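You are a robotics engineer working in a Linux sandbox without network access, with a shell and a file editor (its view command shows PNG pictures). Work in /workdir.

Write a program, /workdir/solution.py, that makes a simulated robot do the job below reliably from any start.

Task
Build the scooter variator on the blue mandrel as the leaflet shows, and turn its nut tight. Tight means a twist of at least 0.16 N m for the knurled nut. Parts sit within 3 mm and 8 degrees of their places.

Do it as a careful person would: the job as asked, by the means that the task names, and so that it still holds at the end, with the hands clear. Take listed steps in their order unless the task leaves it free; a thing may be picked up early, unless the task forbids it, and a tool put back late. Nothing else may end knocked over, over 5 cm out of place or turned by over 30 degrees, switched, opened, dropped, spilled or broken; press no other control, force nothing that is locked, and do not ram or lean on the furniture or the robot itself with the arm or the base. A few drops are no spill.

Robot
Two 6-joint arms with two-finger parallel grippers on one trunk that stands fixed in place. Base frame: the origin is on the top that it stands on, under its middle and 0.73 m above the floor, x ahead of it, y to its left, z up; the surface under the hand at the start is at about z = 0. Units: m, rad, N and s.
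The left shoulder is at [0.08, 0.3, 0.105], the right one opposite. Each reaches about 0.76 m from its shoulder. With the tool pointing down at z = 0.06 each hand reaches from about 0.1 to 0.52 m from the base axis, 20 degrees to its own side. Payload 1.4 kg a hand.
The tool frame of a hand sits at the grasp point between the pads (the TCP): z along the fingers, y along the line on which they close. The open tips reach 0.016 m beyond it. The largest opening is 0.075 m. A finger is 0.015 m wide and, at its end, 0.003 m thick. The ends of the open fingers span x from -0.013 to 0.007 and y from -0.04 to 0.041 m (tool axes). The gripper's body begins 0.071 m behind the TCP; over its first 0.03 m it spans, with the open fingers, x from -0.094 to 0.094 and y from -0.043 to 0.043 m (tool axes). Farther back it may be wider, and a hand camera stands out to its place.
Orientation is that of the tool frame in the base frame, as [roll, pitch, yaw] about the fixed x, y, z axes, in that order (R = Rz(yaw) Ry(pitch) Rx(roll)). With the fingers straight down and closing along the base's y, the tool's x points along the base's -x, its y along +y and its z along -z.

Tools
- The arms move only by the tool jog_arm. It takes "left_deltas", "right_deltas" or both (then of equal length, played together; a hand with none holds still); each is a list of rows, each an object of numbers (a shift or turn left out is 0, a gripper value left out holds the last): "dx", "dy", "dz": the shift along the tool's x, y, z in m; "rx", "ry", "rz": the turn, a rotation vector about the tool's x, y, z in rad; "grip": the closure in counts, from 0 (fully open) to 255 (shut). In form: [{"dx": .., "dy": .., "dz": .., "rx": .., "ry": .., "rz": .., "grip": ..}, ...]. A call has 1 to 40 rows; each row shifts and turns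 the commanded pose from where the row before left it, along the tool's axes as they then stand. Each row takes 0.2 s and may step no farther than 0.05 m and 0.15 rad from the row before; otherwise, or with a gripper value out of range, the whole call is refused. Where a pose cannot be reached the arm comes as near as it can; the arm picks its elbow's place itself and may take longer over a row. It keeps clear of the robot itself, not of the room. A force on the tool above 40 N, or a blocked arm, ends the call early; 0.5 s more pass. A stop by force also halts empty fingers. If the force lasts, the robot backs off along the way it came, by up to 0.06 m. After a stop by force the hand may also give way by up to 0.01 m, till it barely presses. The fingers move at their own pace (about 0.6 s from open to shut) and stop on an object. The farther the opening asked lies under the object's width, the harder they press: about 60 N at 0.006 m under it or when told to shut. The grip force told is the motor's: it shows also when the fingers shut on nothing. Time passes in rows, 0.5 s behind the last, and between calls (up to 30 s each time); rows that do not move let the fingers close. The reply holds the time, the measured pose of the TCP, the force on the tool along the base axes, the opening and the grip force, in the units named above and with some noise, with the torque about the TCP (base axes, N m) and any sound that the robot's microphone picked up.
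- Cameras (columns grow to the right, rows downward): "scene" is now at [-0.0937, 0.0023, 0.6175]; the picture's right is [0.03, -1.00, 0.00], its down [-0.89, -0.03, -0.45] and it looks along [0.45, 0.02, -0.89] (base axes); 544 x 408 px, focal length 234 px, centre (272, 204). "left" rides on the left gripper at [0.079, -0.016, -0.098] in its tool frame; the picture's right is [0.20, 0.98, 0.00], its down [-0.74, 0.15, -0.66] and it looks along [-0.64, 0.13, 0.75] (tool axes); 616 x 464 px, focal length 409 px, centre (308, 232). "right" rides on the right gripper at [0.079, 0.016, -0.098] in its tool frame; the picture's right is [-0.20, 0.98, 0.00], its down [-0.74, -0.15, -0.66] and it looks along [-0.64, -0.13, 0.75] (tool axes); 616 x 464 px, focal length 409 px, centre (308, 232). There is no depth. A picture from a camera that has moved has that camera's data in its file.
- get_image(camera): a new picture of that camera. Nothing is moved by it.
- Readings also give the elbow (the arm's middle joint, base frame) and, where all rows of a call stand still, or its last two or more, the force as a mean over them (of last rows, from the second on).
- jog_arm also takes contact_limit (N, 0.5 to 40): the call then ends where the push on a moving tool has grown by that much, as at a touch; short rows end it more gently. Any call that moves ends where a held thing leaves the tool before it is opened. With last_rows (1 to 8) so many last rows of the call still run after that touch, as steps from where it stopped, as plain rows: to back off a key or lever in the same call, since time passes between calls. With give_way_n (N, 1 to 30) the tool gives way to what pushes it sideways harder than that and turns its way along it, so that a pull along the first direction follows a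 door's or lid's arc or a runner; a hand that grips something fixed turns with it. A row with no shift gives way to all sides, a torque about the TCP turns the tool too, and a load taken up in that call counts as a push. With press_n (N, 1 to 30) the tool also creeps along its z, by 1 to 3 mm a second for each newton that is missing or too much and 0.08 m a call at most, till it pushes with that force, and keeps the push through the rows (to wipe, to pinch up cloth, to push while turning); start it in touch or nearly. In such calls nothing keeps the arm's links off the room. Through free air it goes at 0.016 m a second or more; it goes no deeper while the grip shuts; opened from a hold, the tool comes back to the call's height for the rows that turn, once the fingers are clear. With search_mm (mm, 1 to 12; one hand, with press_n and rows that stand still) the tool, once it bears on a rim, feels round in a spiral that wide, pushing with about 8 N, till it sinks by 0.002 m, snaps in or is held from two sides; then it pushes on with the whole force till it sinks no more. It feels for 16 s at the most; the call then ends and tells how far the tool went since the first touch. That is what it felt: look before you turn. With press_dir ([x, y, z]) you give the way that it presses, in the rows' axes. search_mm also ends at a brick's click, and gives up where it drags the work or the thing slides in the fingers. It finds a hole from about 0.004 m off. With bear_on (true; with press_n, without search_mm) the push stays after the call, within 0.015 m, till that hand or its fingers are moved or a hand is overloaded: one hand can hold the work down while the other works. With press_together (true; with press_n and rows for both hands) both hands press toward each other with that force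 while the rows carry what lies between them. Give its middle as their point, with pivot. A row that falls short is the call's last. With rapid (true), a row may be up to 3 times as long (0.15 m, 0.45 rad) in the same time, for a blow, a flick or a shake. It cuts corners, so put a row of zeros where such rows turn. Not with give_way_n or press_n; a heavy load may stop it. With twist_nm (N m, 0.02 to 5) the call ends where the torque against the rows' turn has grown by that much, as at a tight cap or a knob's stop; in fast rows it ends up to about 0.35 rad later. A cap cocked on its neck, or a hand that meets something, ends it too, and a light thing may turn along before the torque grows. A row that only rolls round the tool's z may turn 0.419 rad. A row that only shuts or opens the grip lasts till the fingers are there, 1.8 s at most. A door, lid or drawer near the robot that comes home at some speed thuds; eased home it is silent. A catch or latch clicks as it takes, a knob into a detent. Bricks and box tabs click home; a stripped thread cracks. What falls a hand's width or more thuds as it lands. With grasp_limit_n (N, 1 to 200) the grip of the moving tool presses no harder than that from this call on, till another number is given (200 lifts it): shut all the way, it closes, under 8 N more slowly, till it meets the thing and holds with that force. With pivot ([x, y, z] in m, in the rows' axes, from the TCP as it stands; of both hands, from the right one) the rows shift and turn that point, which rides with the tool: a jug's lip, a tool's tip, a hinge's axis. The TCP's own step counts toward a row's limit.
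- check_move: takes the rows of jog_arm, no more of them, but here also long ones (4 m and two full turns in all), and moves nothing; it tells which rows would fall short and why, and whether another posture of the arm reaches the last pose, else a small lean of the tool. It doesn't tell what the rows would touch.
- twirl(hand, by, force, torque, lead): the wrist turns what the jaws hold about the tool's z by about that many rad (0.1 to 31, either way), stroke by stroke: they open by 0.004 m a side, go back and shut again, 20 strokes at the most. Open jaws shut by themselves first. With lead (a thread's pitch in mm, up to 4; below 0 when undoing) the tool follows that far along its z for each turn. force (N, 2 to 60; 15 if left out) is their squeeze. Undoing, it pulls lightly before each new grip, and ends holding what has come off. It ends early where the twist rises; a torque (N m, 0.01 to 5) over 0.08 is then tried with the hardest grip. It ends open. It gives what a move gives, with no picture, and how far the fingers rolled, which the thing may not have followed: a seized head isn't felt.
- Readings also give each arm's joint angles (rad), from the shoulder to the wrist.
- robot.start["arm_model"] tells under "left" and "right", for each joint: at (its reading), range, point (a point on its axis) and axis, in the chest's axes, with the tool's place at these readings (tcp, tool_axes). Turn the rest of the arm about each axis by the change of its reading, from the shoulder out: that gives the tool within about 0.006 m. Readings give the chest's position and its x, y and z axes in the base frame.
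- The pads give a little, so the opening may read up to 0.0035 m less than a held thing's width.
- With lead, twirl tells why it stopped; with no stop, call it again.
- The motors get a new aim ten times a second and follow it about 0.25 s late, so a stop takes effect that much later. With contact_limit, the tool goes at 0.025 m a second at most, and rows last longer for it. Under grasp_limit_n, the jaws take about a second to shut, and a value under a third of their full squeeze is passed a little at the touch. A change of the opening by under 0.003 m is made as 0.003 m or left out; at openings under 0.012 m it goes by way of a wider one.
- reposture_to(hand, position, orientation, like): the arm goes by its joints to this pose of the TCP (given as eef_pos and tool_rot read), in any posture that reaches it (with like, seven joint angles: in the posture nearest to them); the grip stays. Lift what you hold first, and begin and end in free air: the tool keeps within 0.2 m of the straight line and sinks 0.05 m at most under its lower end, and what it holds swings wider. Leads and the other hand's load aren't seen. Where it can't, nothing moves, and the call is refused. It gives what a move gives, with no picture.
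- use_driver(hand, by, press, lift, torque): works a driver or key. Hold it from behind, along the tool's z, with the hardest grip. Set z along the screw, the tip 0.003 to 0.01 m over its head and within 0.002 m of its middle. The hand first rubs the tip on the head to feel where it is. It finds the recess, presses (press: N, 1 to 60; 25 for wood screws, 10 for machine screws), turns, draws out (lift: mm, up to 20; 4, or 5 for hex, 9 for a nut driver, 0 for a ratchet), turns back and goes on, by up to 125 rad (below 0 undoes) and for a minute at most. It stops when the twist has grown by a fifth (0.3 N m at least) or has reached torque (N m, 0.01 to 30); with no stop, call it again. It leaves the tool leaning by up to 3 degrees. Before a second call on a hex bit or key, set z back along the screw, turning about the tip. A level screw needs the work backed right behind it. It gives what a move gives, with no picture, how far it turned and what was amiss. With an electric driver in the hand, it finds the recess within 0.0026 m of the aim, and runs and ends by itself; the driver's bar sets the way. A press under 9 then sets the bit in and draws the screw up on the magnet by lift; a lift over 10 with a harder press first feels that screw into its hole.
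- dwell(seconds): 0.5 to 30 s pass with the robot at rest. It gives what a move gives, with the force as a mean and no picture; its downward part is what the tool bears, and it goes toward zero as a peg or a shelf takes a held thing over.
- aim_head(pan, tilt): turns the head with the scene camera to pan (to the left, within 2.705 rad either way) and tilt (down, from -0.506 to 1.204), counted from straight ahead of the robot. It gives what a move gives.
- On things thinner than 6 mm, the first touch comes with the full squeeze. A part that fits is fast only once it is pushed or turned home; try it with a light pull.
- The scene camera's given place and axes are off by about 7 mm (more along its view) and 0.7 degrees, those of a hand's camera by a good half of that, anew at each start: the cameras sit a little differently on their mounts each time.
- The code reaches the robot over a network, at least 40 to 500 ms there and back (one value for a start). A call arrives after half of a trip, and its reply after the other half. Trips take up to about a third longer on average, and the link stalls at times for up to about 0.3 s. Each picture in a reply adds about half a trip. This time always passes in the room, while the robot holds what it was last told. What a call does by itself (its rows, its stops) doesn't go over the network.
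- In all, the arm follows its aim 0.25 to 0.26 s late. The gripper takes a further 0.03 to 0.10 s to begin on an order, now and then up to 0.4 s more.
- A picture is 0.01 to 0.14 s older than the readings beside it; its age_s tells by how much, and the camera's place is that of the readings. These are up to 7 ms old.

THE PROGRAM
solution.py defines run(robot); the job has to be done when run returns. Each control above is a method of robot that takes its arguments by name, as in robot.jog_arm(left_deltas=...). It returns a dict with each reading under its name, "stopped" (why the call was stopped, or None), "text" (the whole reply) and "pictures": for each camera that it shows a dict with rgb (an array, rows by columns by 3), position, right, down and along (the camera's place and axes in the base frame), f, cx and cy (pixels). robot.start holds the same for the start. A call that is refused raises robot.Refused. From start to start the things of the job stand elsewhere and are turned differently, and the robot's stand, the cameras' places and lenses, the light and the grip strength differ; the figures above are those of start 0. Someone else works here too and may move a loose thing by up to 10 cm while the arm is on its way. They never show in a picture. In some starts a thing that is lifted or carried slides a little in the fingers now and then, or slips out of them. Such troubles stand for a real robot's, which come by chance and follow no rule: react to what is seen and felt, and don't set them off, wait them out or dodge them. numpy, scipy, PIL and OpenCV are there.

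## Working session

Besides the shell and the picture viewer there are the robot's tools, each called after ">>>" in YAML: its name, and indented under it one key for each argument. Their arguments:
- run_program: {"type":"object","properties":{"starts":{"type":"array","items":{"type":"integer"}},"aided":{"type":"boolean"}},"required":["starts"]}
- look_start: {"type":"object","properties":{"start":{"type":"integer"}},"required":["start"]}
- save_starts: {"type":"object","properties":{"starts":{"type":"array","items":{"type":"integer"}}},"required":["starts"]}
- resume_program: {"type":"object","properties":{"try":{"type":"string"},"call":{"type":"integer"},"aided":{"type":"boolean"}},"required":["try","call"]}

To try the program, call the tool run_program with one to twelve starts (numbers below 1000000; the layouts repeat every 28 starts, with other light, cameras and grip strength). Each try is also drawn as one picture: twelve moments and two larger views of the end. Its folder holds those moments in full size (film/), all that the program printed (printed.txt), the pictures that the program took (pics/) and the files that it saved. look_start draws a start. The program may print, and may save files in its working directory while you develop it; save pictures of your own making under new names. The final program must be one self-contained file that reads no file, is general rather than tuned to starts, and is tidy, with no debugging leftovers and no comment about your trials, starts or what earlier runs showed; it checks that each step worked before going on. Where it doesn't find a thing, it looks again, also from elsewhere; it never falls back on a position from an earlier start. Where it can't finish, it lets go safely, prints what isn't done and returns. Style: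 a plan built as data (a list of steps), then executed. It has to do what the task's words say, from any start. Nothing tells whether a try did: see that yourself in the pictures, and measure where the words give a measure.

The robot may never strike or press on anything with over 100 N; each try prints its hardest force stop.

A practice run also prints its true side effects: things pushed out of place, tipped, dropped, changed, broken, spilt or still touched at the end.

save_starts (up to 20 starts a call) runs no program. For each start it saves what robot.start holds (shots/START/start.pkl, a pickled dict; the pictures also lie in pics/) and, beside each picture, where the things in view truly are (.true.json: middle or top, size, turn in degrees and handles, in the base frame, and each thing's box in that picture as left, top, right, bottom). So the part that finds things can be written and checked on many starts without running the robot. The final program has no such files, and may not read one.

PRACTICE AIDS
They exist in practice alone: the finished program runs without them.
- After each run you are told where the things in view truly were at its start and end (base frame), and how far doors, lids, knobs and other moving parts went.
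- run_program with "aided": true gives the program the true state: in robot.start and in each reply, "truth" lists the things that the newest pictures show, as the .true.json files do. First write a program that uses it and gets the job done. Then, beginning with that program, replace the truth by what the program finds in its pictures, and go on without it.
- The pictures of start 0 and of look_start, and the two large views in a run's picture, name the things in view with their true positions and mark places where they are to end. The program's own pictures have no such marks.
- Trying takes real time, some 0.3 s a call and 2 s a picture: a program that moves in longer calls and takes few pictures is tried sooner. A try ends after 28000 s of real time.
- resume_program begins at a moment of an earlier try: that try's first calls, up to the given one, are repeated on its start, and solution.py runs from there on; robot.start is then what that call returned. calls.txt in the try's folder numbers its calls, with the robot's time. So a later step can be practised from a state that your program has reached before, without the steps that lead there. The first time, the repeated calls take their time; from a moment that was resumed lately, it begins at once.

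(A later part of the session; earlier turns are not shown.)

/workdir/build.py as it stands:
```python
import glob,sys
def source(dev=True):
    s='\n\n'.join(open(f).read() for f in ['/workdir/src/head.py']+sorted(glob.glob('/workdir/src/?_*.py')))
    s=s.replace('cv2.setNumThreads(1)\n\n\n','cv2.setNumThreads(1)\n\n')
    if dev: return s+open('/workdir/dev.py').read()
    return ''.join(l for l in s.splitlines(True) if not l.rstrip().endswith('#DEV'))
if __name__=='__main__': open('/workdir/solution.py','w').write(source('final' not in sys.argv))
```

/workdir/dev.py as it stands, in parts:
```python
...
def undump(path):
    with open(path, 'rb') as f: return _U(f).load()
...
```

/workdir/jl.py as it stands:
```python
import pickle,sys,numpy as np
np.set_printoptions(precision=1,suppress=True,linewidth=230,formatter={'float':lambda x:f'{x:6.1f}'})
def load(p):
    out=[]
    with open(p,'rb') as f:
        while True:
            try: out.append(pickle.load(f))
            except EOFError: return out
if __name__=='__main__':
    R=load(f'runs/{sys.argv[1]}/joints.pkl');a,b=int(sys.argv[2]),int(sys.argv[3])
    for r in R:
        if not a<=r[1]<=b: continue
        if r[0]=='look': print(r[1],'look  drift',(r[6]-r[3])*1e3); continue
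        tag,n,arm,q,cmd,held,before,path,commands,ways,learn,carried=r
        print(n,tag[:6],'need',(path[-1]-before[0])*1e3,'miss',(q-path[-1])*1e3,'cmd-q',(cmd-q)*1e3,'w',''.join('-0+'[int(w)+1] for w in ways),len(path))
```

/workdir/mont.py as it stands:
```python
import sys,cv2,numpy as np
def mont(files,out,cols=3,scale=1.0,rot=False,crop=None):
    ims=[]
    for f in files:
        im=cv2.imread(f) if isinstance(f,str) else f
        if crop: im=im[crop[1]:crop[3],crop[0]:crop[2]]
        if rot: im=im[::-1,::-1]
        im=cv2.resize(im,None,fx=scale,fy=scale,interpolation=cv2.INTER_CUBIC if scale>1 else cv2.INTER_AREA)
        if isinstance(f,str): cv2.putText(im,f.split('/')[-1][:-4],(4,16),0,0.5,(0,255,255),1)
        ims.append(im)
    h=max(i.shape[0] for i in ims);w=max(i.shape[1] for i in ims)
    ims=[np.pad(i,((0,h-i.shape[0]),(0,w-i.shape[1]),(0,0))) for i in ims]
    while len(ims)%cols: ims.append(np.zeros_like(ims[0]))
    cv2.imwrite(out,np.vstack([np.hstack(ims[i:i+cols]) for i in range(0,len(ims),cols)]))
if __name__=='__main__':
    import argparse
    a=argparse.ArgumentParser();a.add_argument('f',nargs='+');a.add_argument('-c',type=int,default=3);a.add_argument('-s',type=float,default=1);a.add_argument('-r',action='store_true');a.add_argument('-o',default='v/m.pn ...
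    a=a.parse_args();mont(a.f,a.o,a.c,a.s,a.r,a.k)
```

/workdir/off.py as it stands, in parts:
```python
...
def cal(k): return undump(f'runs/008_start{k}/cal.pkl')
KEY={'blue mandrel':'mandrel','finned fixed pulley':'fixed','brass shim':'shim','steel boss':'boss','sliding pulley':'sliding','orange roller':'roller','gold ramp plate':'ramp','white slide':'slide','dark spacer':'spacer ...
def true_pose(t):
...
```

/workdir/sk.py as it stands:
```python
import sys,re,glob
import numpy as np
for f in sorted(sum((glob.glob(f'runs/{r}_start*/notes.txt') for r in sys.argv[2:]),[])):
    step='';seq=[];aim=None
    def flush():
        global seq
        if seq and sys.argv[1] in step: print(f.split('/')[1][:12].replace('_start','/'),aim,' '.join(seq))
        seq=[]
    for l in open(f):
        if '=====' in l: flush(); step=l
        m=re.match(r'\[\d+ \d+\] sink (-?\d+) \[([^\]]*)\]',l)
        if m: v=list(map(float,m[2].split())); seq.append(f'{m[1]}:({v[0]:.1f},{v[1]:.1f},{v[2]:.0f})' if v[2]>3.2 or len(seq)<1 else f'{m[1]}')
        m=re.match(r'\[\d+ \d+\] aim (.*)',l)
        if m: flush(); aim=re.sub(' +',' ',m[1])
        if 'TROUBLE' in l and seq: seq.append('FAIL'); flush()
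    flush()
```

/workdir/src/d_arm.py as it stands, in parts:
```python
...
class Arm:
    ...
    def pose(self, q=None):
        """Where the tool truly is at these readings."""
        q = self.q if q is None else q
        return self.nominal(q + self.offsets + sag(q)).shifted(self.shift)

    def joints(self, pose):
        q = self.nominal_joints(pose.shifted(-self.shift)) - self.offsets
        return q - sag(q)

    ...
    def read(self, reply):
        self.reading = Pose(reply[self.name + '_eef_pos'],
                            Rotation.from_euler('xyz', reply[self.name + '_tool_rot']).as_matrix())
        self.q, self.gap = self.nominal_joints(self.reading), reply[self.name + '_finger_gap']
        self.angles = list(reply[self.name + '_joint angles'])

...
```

View /workdir/v/a.png

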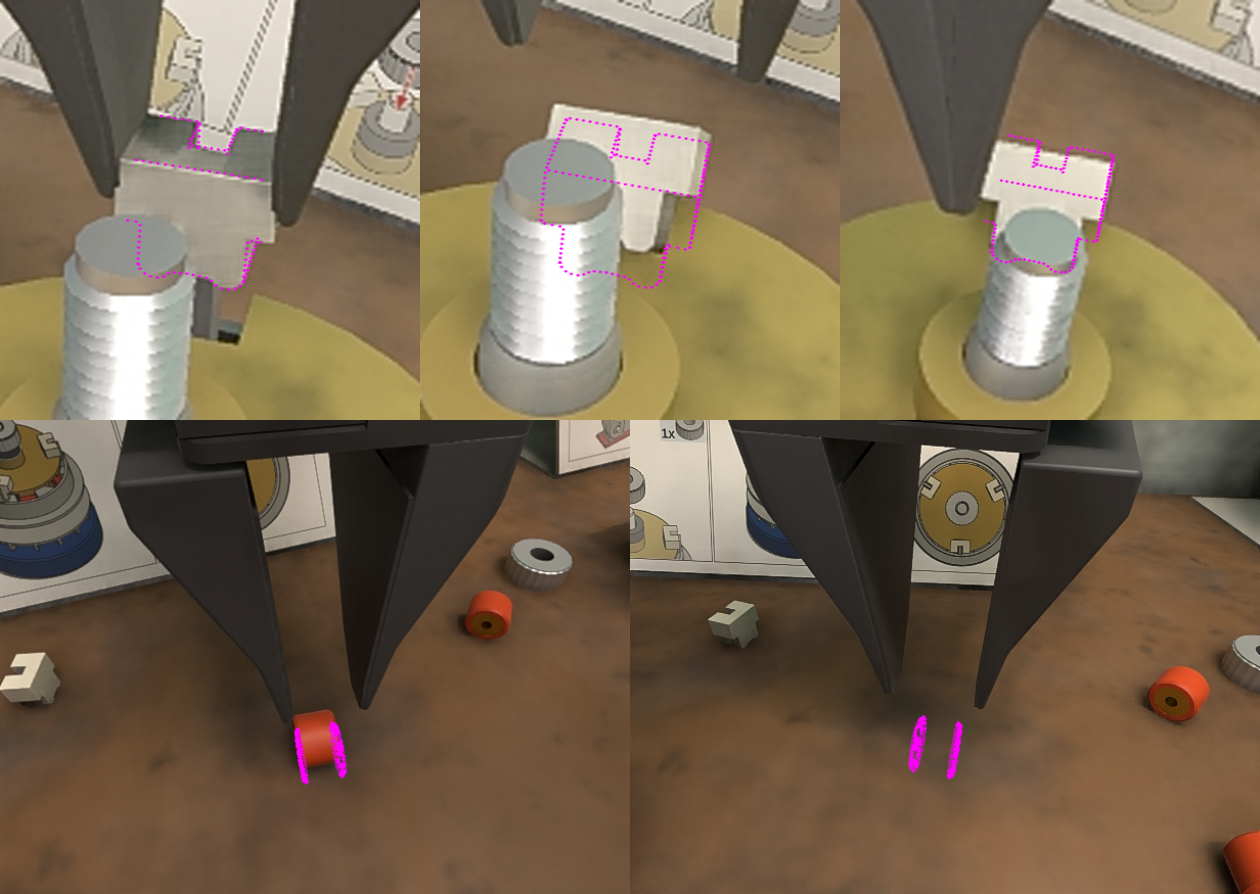

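```bash
cd /workdir && sed -i 's/if v\[2\]>3.2 or len(seq)<1/if v[2]>THR or len(seq)<1/; s/^import numpy as np/import os; THR=float(os.environ.get("THR",3.2))/' sk.py && THR=-9 python sk.py "on slide" 017 019 | cut -c1-130; THR=-9 python sk.py "in roller" 019 | awk '{print $NF}' | sed 's/.*,//; s/)//' | sort -n | uniq -c | tr '\n' ';'; echo; grep -h "again " runs/019_start*/notes.txt | awk '{print $4,$5}' | sort | tr '\n' ';' | sed 's/roller //g'; echo; grep -h "seated " runs/019_start*/notes.txt | sed 's/fixed pulley/fixed/; s/sliding pulley/sliding/; s/ramp plate/ramp/' | awk '{print $4,$5}' | sort | awk '{a[$1]=a[$1]" "$2} END{for(k in a) print k,substr(a[k],1,60)}'
```

```text
017/17 [-0.1 -0.4 0.9] 0.4 10:(-0.4,-0.1,1) 0:(-1.0,0.3,2)
017/17 [-0.4 0.2 -0.6] 0.5 10:(0.5,0.4,0) 2:(0.9,-0.0,1)
017/17 [ 0.5 -0.2 0.6] 0.6 10:(0.1,-0.0,0) 0:(-0.2,-0.9,-1)
017/2 [ 0.6 -0.2 1. ] 1.0 10:(0.2,-0.4,1) 0:(-1.7,-0.9,0)
017/2 [-0.1 0.1 -0.4] 1.3 10:(0.8,-0.0,2) 0:(1.5,0.4,1)
017/2 [0.4 0.2 0.6] 0.4 10:(1.1,0.3,1) 0:(-0.0,0.2,2)
017/5 [ 0.2 -0.2 -1. ] 1.0 10:(0.8,0.0,2) 0:(-1.7,0.1,4)
017/5 [ 0.2 0.1 -0.3] 0.2 10:(0.1,-0.4,1) 0:(1.5,0.1,0)
017/5 [-0.6 0.3 0.8] 0.3 10:(0.0,0.1,1) 0:(0.7,-0.9,0)
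019/29 [ 0.5 0.7 -0.2] 0.3 10:(-1.4,0.0,-2) 0:(-2.0,-0.8,1)
019/29 [-0.3 0.5 0.4] 0.3 10:(1.1,0.2,-3) 2:(0.7,-1.3,1)
019/29 [-0.3 0.5 -0.8] 0.2 10:(-0.1,1.1,-2) 0:(1.6,0.4,-1)
019/31 [ 0.5 -0.2 0. ] 0.6 10:(0.4,-0.0,0) 0:(0.4,-0.7,12) 0:(0.5,-2.3,12) 0:(1.8,-0.3,12) 0:(0.9,-0.2,11)
019/31 [-0.6 0.4 1.5] 0.6 10:(1.2,-0.1,1) 0:(1.7,-1.4,11) 0:(0.4,-1.8,12) 0:(1.9,-0.2,11) 0:(2.7,-1.8,11)
019/31 [-0.4 -0.3 0.8] 0.8 10:(0.6,-0.2,-0) 0:(1.5,-0.2,11) 0:(0.4,-0.3,9) 0:(1.4,-0.7,11) 0:(-1.8,0.2,6)
019/31 [-0. 0.3 -1. ] 0.9 10:(0.7,-1.1,2) 0:(-1.1,0.1,0)
019/31 [ 0. -0. -0.1] 0.3 10:(1.5,0.5,1) 0:(0.9,-1.5,2)
019/31 [-0.7 -0.6 1.5] 0.4 10:(0.5,-0.5,0) 0:(0.8,-0.1,-0)
019/32 [-0.4 -0.6 0.8] 0.3 10:(0.6,-0.2,1) 2:(1.9,-0.1,3)
019/32 [-0.5 0.2 -1.1] 1.0 10:(0.5,-0.6,-1) 0:(0.0,1.2,1)
019/32 [-0.2 -0.1 0.4] 0.3 10:(1.2,1.1,1) 0:(0.3,-1.5,1)
019/34 [-0.5 0.3 -1.6] 1.6 10:(-1.1,-0.2,-3) 0:(-0.1,0.9,0)
019/34 [-0.3 -0.4 -1.6] 0.4 10:(-0.4,-0.3,0) 0:(1.4,-1.8,2)
019/34 [ 0.6 -0.2 1.4] 0.6 10:(-0.1,0.3,-0) 0:(-2.7,1.4,6) 0:(-1.9,0.5,0)
019/35 [ 0.1 0.1 -0.5] 0.1 10:(0.3,0.0,0) 2:(1.4,-0.1,-1)
019/35 [-0.3 0.5 0.8] 0.4 10:(1.0,-0.1,1) 0:(0.2,0.9,4)
019/35 [0.6 0.3 0.7] 0.5 10:(0.7,-0.1,3)
019/35 [ 0.1 -0.1 0.1] 0.4 10:(1.2,1.0,2) 0:(0.3,-1.1,1)
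019/36 [-0.1 -0.1 -0.4] 0.4 10:(0.5,-0.9,1) 0:(1.0,-1.3,1)
019/36 [-0.5 -0.3 -0.2] 0.6 10:(0.0,-0.2,1) 0:(-0.9,0.3,6) FAIL
019/36 [-0.7 -0.4 0.2] 0.4 10:(0.0,-0.3,0) 0:(-0.7,-0.3,1)
019/40 [ 0.1 0.6 -0. ] 0.4 10:(0.7,-0.4,1) 3:(-2.3,1.8,-2)
019/40 [ 0.4 -0.5 0.7] 0.6 10:(-0.3,0.1,2) 0:(0.0,-2.2,4)
019/40 [-0. -0.4 -0.7] 0.5 10:(-0.1,-0.9,2) 0:(0.7,-0.1,3)
      1 -2;      4 -1;     10 -0;      9 0;     21 1;      3 2;      2 4;      1 6;      1 7;
0.49;0.53;0.53;0.55;0.55;0.55;0.56;0.56;0.57;0.57;0.58;0.58;0.58;0.59;0.59;0.59;0.59;0.6;0.6;0.6;0.6;0.6;0.61;0.61;0.61;0.61;0.62;0.62;0.62;0.62;0.62;0.63;0.63;0.63;0.63;0.64;0.64;0.64;0.66;0.67;0.7;0.71;slide 0.32;
ramp  0.6 0.6 0.61 0.62 0.64 0.65 0.68
fixed  0.7 0.71 0.74 0.75 0.75 0.76 0.79 0.81 0.86
boss  0.46 0.48 0.48 0.5 0.57 0.58 0.58 0.59 0.62
spacer  0.57 0.59 0.59 0.63 0.64
roller  0.35 0.36 0.36 0.38 0.39 0.4 0.4 0.41 0.41 0.41 0.41 0.41 0
shim  0.59 0.6 0.61 0.62 0.66 0.69 0.73 0.73 0.74
sliding  0.47 0.5 0.52 0.52 0.54 0.54 0.56 0.57
slide  0.22 0.44 0.48 0.51 0.53 0.55 0.55 0.56 0.58 0.59 0.59 0.61
```

```bash
cd /workdir && for k in 29 31 32 40; do echo == $k; grep -A400 "== 21 turn the nut" runs/019_start$k/notes.txt | grep " stroke \| nut nut" | awk '/stroke/{printf "s%s/%s%s ", $4,$5, ($0~/None$/?"":"!")} /nut nut/{gsub(/\[/," ");gsub(/\]/," "); printf "h%s(%s) ", $9,$5}'; echo; grep " stroke " runs/019_start$k/notes.txt | tail -3 | cut -c1-190; done; grep -h "slip\|heard\|sound" runs/019_start*/texts.txt | cut -c1-200 | head
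```

```text
== 29
h10.3(0.62) s30/31 h9.9(0.57) s30/31 h8.9(0.6) s30/31 h8.2(0.62) s30/31 h7.9(0.61) s30/31 h6.9(0.61) s30/31 h6.2(0.61) s30/31 h5.8(0.62) s30/31 h4.9(0.61) s30/31 h4.2(0.64) s30/31 h3.8(0.63) s30/31 h2.8(0.62) s30/31 h2.1(0.62) s30/31 h1.7(0.61) s30/31 h0.8(0.62) s22/31! h0.4(0.62) s3/31! 
[1303 2091] stroke 30 31 30.8 [ -0.    1.6   6.1  10.4 -11.9  10.6] [0.06, -0.06, 0.17] 26.2 None
[1310 2113] stroke 22 31 30.5 [-0.5  0.3  6.4 -2.3  2.8 -4. ] [0.05, 0.11, -0.2] 26.0 stopped in row 25 (left hand): the torque grew by the amount asked; the commanded pose is now the measur
[1317 2129] stroke 3 31 30.5 [  2.9   0.8  -0.3 -18.2 -17.9  11. ] [0.11, 0.07, -0.23] 25.7 stopped in row 7 (left hand): the torque grew by the amount asked; the commanded pose is now the m
== 31
h10.4(0.59) s30/31 h9.8(0.61) s30/31 h9.(0.59) s30/31 h8.3(0.63) s30/31 h7.7(0.61) s30/31 h6.9(0.58) s30/31 h6.3(0.62) s30/31 h5.7(0.61) s30/31 h4.9(0.6) s30/31 h4.2(0.62) s30/31 h3.8(0.61) s30/31 h3.6(0.58) s30/31 h2.4(0.61) s30/31 h1.8(0.61) s30/31 h1.1(0.61) s28/31! h0.5(0.61) s0/31! 
[1281 2134] stroke 30 31 31.0 [  1.6   2.    3.1  17.7 -13.6   4.8] [0.09, -0.2, 0.1] 30.2 None
[1288 2160] stroke 28 31 30.4 [  0.6   0.7   3.   22.7  -2.1 -26.5] [0.04, 0.03, -0.4] 27.8 stopped in row 31 (left hand): the torque grew by the amount asked; the commanded pose is now the 
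[1295 2176] stroke 0 31 31.0 [ 1.3  0.7 -1.4 -3.8 -9.4 24.3] [-0.11, 0.04, -0.32] 30.9 stopped in row 3 (left hand): the torque grew by the amount asked; the commanded pose is now the measur
== 32
h10.6(0.53) s30/31 h10.(0.56) s30/31 h9.6(0.51) s30/31 h8.6(0.54) s30/31 h8.(0.53) s30/31 h7.7(0.49) s30/31 h6.5(0.54) s30/31 h5.9(0.52) s30/31 h5.6(0.49) s30/31 h4.6(0.52) s30/31 h4.(0.51) s30/31 h3.6(0.49) s30/31 h2.5(0.51) s30/31 h2.1(0.49) s30/31 h1.5(0.45) s28/31! h0.5(0.48) s1/31! h0.5(0.48) s0/31! 
[1191 2107] stroke 28 31 30.2 [ -1.   -0.7   3.8   0.2  17.2 -14.3] [0.04, 0.02, -0.33] 27.1 stopped in row 31 (left hand): the torque grew by the amount asked; the commanded pose is now the
[1198 2124] stroke 1 31 31.0 [ 1.8  0.2  0.1 -9.2 -9.1 22.9] [0.0, 0.09, -0.15] 25.5 stopped in row 4 (left hand): the torque grew by the amount asked; the commanded pose is now the measured
[1205 2136] stroke 0 31 31.3 [ -0.3  -0.4   0.9 -20.   -7.2 -11. ] [0.06, 0.03, -0.37] 29.1 stopped in row 3 (left hand): the torque grew by the amount asked; the commanded pose is now the m
== 40
h10.5(0.59) s30/31 h9.9(0.58) s30/31 h9.1(0.58) s30/31 h8.4(0.57) s30/31 h7.8(0.58) s30/31 h7.(0.59) s30/31 h6.3(0.59) s30/31 h5.8(0.59) s30/31 h5.(0.6) s30/31 h4.3(0.6) s30/31 h3.8(0.62) s30/31 h3.3(0.59) s30/31 h2.3(0.62) s30/31 h1.7(0.62) s30/31 h0.7(0.63) s26/31! h0.5(0.56) s0/31! 
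[1153 1971] stroke 30 31 31.0 [ 0.1 -0.5  7.5  1.3 15.2 13.6] [0.02, -0.13, 0.14] 27.7 None
[1160 1998] stroke 26 31 30.2 [ 0.5 -1.4  7.7  1.1 18.  29.9] [0.0, 0.13, -0.15] 27.4 stopped in row 28 (left hand): the torque grew by the amount asked; the commanded pose is now the measur
[1167 2016] stroke 0 31 30.7 [ 0.7 -0.3 -0.4 -5.8 -5.5 25.6] [0.12, 0.09, -0.45] 28.2 stopped in row 3 (left hand): the torque grew by the amount asked; the commanded pose is now the measure
```

```bash
cd /workdir && python jl.py 019_start40 1140 1161 | cut -c1-190; grep -n "^115[0-9] " runs/019_start40/texts.txt | cut -c1-100 | head -12; cat > t1.py <<'E'
exec(open('off.py').read())
from jl import load
np.set_printoptions(precision=1,formatter=None)
j=undump(glob.glob('runs/019_start40/job21_*')[0]); a=j.left
for r in load(f'runs/019_start40/joints.pkl'):
    if 1140<=r[1]<=1161: print(r[0],r[1],'from',a.pose(r[6][0]).p*1e3,'to',a.pose(r[3]).p*1e3,'want',a.pose(r[7][-1]).p*1e3,(r[3]*100).round())
E
timeout 100 python t1.py
```

```text
1141 turn_n need [  93.7  -46.3   75.2  -94.1  626.9 2496.3] miss [  -3.9   13.9  -38.4   29.4   -5.6   -1.9] cmd-q [  12.8    6.8   17.2   -5.5   24.6   17.5] w ++-+++ 16
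1143 settle need [   0.0  -14.9   43.7  -34.6    0.0    0.0] miss [  -3.8    9.6  -42.1   27.8    0.5    1.4] cmd-q [   4.2  -34.9   57.6  -53.0    1.0   -0.8] w 0-+-00 3
1144 settle need [   0.0   -9.6   42.1  -27.8    0.0    0.0] miss [  -1.5    9.3  -41.5   27.6    0.1    0.6] cmd-q [   1.9  -34.7   56.9  -52.8    1.4    0.1] w 0-+-00 3
1146 turn_n need [ -81.0   27.3    0.3   25.8 -611.7 -2500.5] miss [  -6.5   16.9  -43.7   43.5   -9.1    0.0] cmd-q [  -1.6    4.2   22.5  -19.5   -6.9  -14.3] w -+-+-- 31
1148 turn_n need [  91.0  -50.2   78.6  -98.8  622.5 2497.6] miss [  -4.6   16.8  -42.4   29.9   -5.9   -0.8] cmd-q [  13.5    3.9   21.2   -6.0   24.8   16.4] w ++-+++ 16
1150 settle need [   0.0  -16.4   42.8  -29.7    0.0    0.0] miss [  -1.7   12.7  -42.6   27.9    0.2   -0.5] cmd-q [   2.1  -38.1   58.1  -53.2    1.3    1.2] w 0-+-00 3
1151 settle need [   9.8  -12.7   42.6  -27.9    6.1    5.0] miss [  -6.2    9.3  -43.4   29.0   -7.1   -0.7] cmd-q [  15.1  -34.7   58.8  -54.2   26.0   16.3] w +-+-++ 3
1153 turn_n need [ -89.6   28.9    2.4   26.2 -622.1 -2506.4] miss [  -3.2   13.7  -43.9   40.1   -6.6   11.4] cmd-q [  -4.8    7.4   22.7  -16.1   -9.4  -25.6] w -+-+-- 31
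1155 turn_n need [  95.9  -47.3   79.0  -96.6  629.1 2492.7] miss [  -1.8   15.3  -45.3   34.8   -3.4    2.8] cmd-q [  10.7    5.4   24.1  -10.9   22.3   12.7] w ++-+++ 16
1157 settle need [   0.0  -16.4   50.2  -39.5    0.0    0.0] miss [  -3.2   12.0  -48.3   32.6   -1.2    0.5] cmd-q [   3.7  -37.4   63.7  -57.8    2.7    0.2] w 0-+-00 3
1158 settle need [   0.0  -12.0   48.3  -32.6    0.0    0.0] miss [  -2.6   12.0  -49.4   34.2    0.2    1.4] cmd-q [   3.1  -37.3   64.9  -59.5    1.2   -0.8] w 0-+-00 3
1160 turn_n need [ -83.2   24.6    6.6   18.0 -615.3 -2503.5] miss [   1.8  -25.5   -1.7  -63.3   34.6  360.0] cmd-q [   0.0    0.0    0.0    0.0    0.0    0.0] w -+-+-- 31
1150:1150 1956.1 jog_arm  ||  
1151:1151 1958.1 jog_arm  ||  
1152:1152 1959.9 jog_arm  ||  
1153:1153 1970.7 jog_arm  ||  
1154:1154 1972.5 jog_arm  ||  
1155:1155 1980.2 jog_arm  ||  
1156:1156 1980.2 get_image  || taken 
1157:1157 1984.5 jog_arm  ||  
1158:1158 1986.5 jog_arm  ||  
1159:1159 1988.3 jog_arm  ||  
turn_nut 1141 from [297.9 131.6 143.1] to [296.6 128.2 142.8] want [294.9 129.4 136.8] [ 68.   1. 173. 125. 189. 119.]
settle 1143 from [296.6 128.2 142.8] to [298.2 128.4 143.9] want [295.  129.6 135.6] [ 68.   0. 173. 125. 189. 119.]
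settle 1144 from [298.2 128.4 143.9] to [298.4 128.8 143.8] want [295.7 130.4 135.6] [ 68.   0. 173. 125. 189. 119.]
turn_nut 1146 from [296.8 130.3 142.9] to [298.5 132.7 141.6] want [298.3 132.5 135.1] [  59.    4.  169.  132.  128. -131.]
turn_nut 1148 from [298.3 132.2 141.8] to [297.8 128.4 142. ] want [295.3 130.  135.7] [ 68.   1. 173. 125. 189. 119.]
settle 1150 from [297.8 128.4 142. ] to [298.3 128.7 142.9] want [295.3 130.4 135.4] [ 68.   0. 173. 125. 189. 119.]
settle 1151 from [298.3 128.7 142.9] to [297.5 127.7 144. ] want [294.7 129.2 135.5] [ 68.   0. 173. 125. 189. 119.]
turn_nut 1153 from [296.4 129.4 143.5] to [298.1 132.  142.3] want [298.  132.5 134.8] [  59.    4.  170.  132.  127. -130.]
turn_nut 1155 from [297.9 131.6 142.5] to [296.6 127.5 142.9] want [294.7 129.2 135.5] [ 69.   1. 173. 125. 190. 120.]
settle 1157 from [296.6 127.5 142.9] to [297.9 127.4 143.6] want [294.7 129.1 134.5] [ 68.   0. 173. 125. 189. 120.]
settle 1158 from [297.9 127.4 143.6] to [298.3 128.1 143.9] want [295.1 129.7 134.5] [ 68.   0. 173. 125. 189. 120.]
turn_nut 1160 from [296.2 130.  142.5] to [297.7 131.  141.6] want [297.8 132.1 133.9] [ 60.  -0. 174. 121. 132. -95.]
```

```bash
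cd /workdir && cat > t1.py <<'E'
exec(open('off.py').read())
from jl import load
np.set_printoptions(precision=1,formatter=None)
for k in (40,32):
  f=glob.glob(f'runs/019_start{k}/job21_*')[0]; j=undump(f); a=j.left; n0=int(f.split('call')[1][:-4]); print(k)
  for r in load(f'runs/019_start{k}/joints.pkl'):
    if r[1]>n0 and r[0]=='turn_nut' and len(r[7])>20: print(r[1],'from',a.pose(r[6][0]).p*1e3,'to',a.pose(r[3]).p*1e3,'want',a.pose(r[7][-1]).p*1e3,'cmd',a.pose(r[4]).p*1e3,(r[3]-r[7][-1])*1e3)
E
timeout 100 python t1.py; ls runs/019_start40/ov/*nut.jpg | tail -16 | awk 'NR%5==1' | xargs python mont.py -c 4 -s 0.8 2>/dev/null || python mont.py $(ls runs/019_start40/ov/*nut.jpg | tail -16 | awk 'NR%5==1') -c 4 -s 0.8
```

```text
40
1070 from [295.9 129.3 145. ] to [298.2 132.5 143.9] want [298.9 132.6 143.8] cmd [299.1 132.2 143.6] [-1.5  5.  -5.6  7.7 -5.3  1.7]
1075 from [295.5 129.1 143.8] to [298.2 133.2 142.8] want [298.6 132.6 142.6] cmd [298.8 132.1 142.4] [-4.   3.  -3.9  6.6 -5.   3.2]
1080 from [295.8 129.2 143.2] to [298.  132.6 142.8] want [298.3 132.2 141.8] cmd [298.5 131.8 141.6] [-3.8  4.7 -9.  10.8 -5.4  2.7]
1085 from [295.4 129.  142.5] to [298.3 133.9 141.7] want [298.1 132.6 141.4] cmd [298.3 132.1 141.3] [-7.6  2.9 -4.   6.6 -5.8  1.7]
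1090 from [295.8 129.4 142.6] to [298.1 132.9 141.8] want [298.3 132.7 140.7] cmd [298.5 132.2 140.6] [ -5.3   7.2 -11.7  13.5  -8.4  -1.5]
1097 from [296.4 130.  144.2] to [298.2 132.6 142.8] want [298.1 132.6 139.8] cmd [298.4 132.1 139.6] [ -4.6   4.2 -16.   14.9  -7.3   4.2]
1104 from [296.5 129.9 143.6] to [298.  132.3 142.6] want [298.2 132.4 139.3] cmd [298.4 131.9 139.1] [ -2.1  11.5 -25.3  25.5  -4.7   2.9]
1111 from [295.8 129.5 144.4] to [298.5 132.9 143. ] want [298.2 132.6 138.8] cmd [298.4 132.1 138.6] [ -3.9  14.8 -32.3  31.2  -3.8   5.5]
1118 from [296.5 129.8 143.4] to [298.2 132.2 142.2] want [298.3 132.7 137.8] cmd [298.6 132.2 137.6] [ -1.6  10.1 -28.   24.8  -4.5  13.9]
1125 from [297.6 130.8 143.4] to [298.  131.9 142.2] want [298.5 132.6 137.1] cmd [298.7 132.1 136.9] [ -3.9  11.7 -32.1  30.9 -10.9   7.6]
1132 from [295.4 128.9 144. ] to [298.4 133.  142.7] want [298.4 132.9 136.6] cmd [298.6 132.4 136.4] [ -4.1  10.7 -35.4  34.2  -6.    5.4]
1139 from [297.1 130.6 143.9] to [298.2 132.  142.9] want [298.5 132.9 136.2] cmd [298.8 132.4 136. ] [ -1.8  10.6 -37.7  34.2  -7.6  11.4]
1146 from [296.8 130.3 142.9] to [298.5 132.7 141.6] want [298.3 132.5 135.1] cmd [298.5 132.  134.9] [ -6.5  16.9 -43.7  43.5  -9.1   0. ]
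1153 from [296.4 129.4 143.5] to [298.1 132.  142.3] want [298.  132.5 134.8] cmd [298.2 132.  134.7] [ -3.2  13.7 -43.9  40.1  -6.6  11.4]
1160 from [296.2 130.  142.5] to [297.7 131.  141.6] want [297.8 132.1 133.9] cmd [297.7 131.  141.6] [  1.8 -25.5  -1.7 -63.3  34.6 360. ]
1167 from [296.2 129.7 133.9] to [295.9 129.5 133.7] want [298.1 132.2 133.5] cmd [295.9 129.5 133.7] [  80.1  -42.5   46.2  -79.4  599.  2436.9]
32
1103 from [348.5  17.8 143.7] to [354.9  25.4 142.1] want [355.7  26.2 141.4] cmd [358.1  25.6 139.2] [ 0.3 -2.4  2.4 -3.6 -5.6  9.5]
1108 from [348.3  17.4 142.6] to [355.2  25.7 141.2] want [355.6  26.3 139.9] cmd [358.   25.7 137.7] [-0.7 -2.6  0.4 -2.5 -5.5 11.3]
1114 from [347.1  17.  141.6] to [355.5  26.6 140.1] want [356.1  27.5 139.6] cmd [358.5  26.9 137.4] [ 0.4 -0.8  0.7 -3.4 -5.3 14.3]
1121 from [348.9  18.1 139.8] to [355.   24.8 138. ] want [355.9  26.  138.1] cmd [358.3  25.4 135.9] [ 2.3  2.9 -2.9  1.2 -2.8 10.1]
1126 from [348.1  17.8 140.3] to [355.3  25.9 139.3] want [356.3  25.7 137.7] cmd [358.6  25.1 135.5] [-1.8  2.2 -7.7 11.2 -7.   3.5]
1132 from [347.7  17.2 139.7] to [355.5  26.3 138.1] want [355.9  27.9 137.6] cmd [358.3  27.3 135.5] [ 2.   4.5 -6.8  1.5 -4.6 13.1]
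1138 from [348.   17.6 138.6] to [355.4  26.2 136.7] want [356.   26.  136.1] cmd [358.4  25.4 133.9] [-0.2 -3.2  2.8 -1.3 -1.5  4.9]
1144 from [349.8  19.1 138.4] to [355.   25.  136.8] want [355.9  26.2 135.7] cmd [358.3  25.6 133.5] [ 2.2  0.8 -4.3  2.5 -3.9  8.2]
1151 from [348.5  18.4 138. ] to [355.5  26.3 136.6] want [356.1  27.6 135.1] cmd [358.5  27.  132.9] [  1.9   6.  -13.5  11.2  -4.1   4.9]
1156 from [347.   17.1 136.1] to [355.5  27.1 135.1] want [355.9  26.3 134.5] cmd [358.2  25.7 132.3] [-0.1  2.4 -6.8  9.8  3.1  1.6]
1163 from [349.2  18.5 137.9] to [355.2  25.7 136.3] want [355.8  26.9 133.8] cmd [358.2  26.3 131.6] [ -1.    6.2 -16.2  16.2 -11.3  -3.7]
1170 from [346.9  17.  137.6] to [355.7  27.5 136.1] want [356.2  28.  133.6] cmd [358.5  27.4 131.4] [ -0.5   3.2 -13.2  14.   -5.6  -2.9]
1177 from [348.2  17.5 138.3] to [355.2  25.9 136.5] want [355.9  26.3 132.5] cmd [358.2  25.8 130.3] [  1.1   6.  -24.5  24.3  -1.6   2.4]
1184 from [348.1  17.7 135.9] to [355.2  26.1 134.5] want [356.  27. 132.] cmd [358.4  26.4 129.8] [  0.4   9.2 -21.7  22.4  -6.5  -0. ]
1191 from [347.   17.2 136.2] to [353.9  27.1 134.9] want [356.   27.5 131. ] cmd [353.9  27.1 134.9] [   7.4  -67.4   83.3 -117.5   23.8  188.9]
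1198 from [349.2  18.3 132. ] to [349.6  19.5 131.2] want [356.1  26.2 130.4] cmd [349.6  19.5 131.2] [ 373.1  -52.    70.7  -86.7 1336.5 2552.9]
1205 from [349.8  18.9 132.2] to [348.   18.4 132. ] want [356.   26.2 130.4] cmd [348.   18.4 132. ] [ 377.1  -30.3   34.   -35.6 1338.5 2615.4]
```

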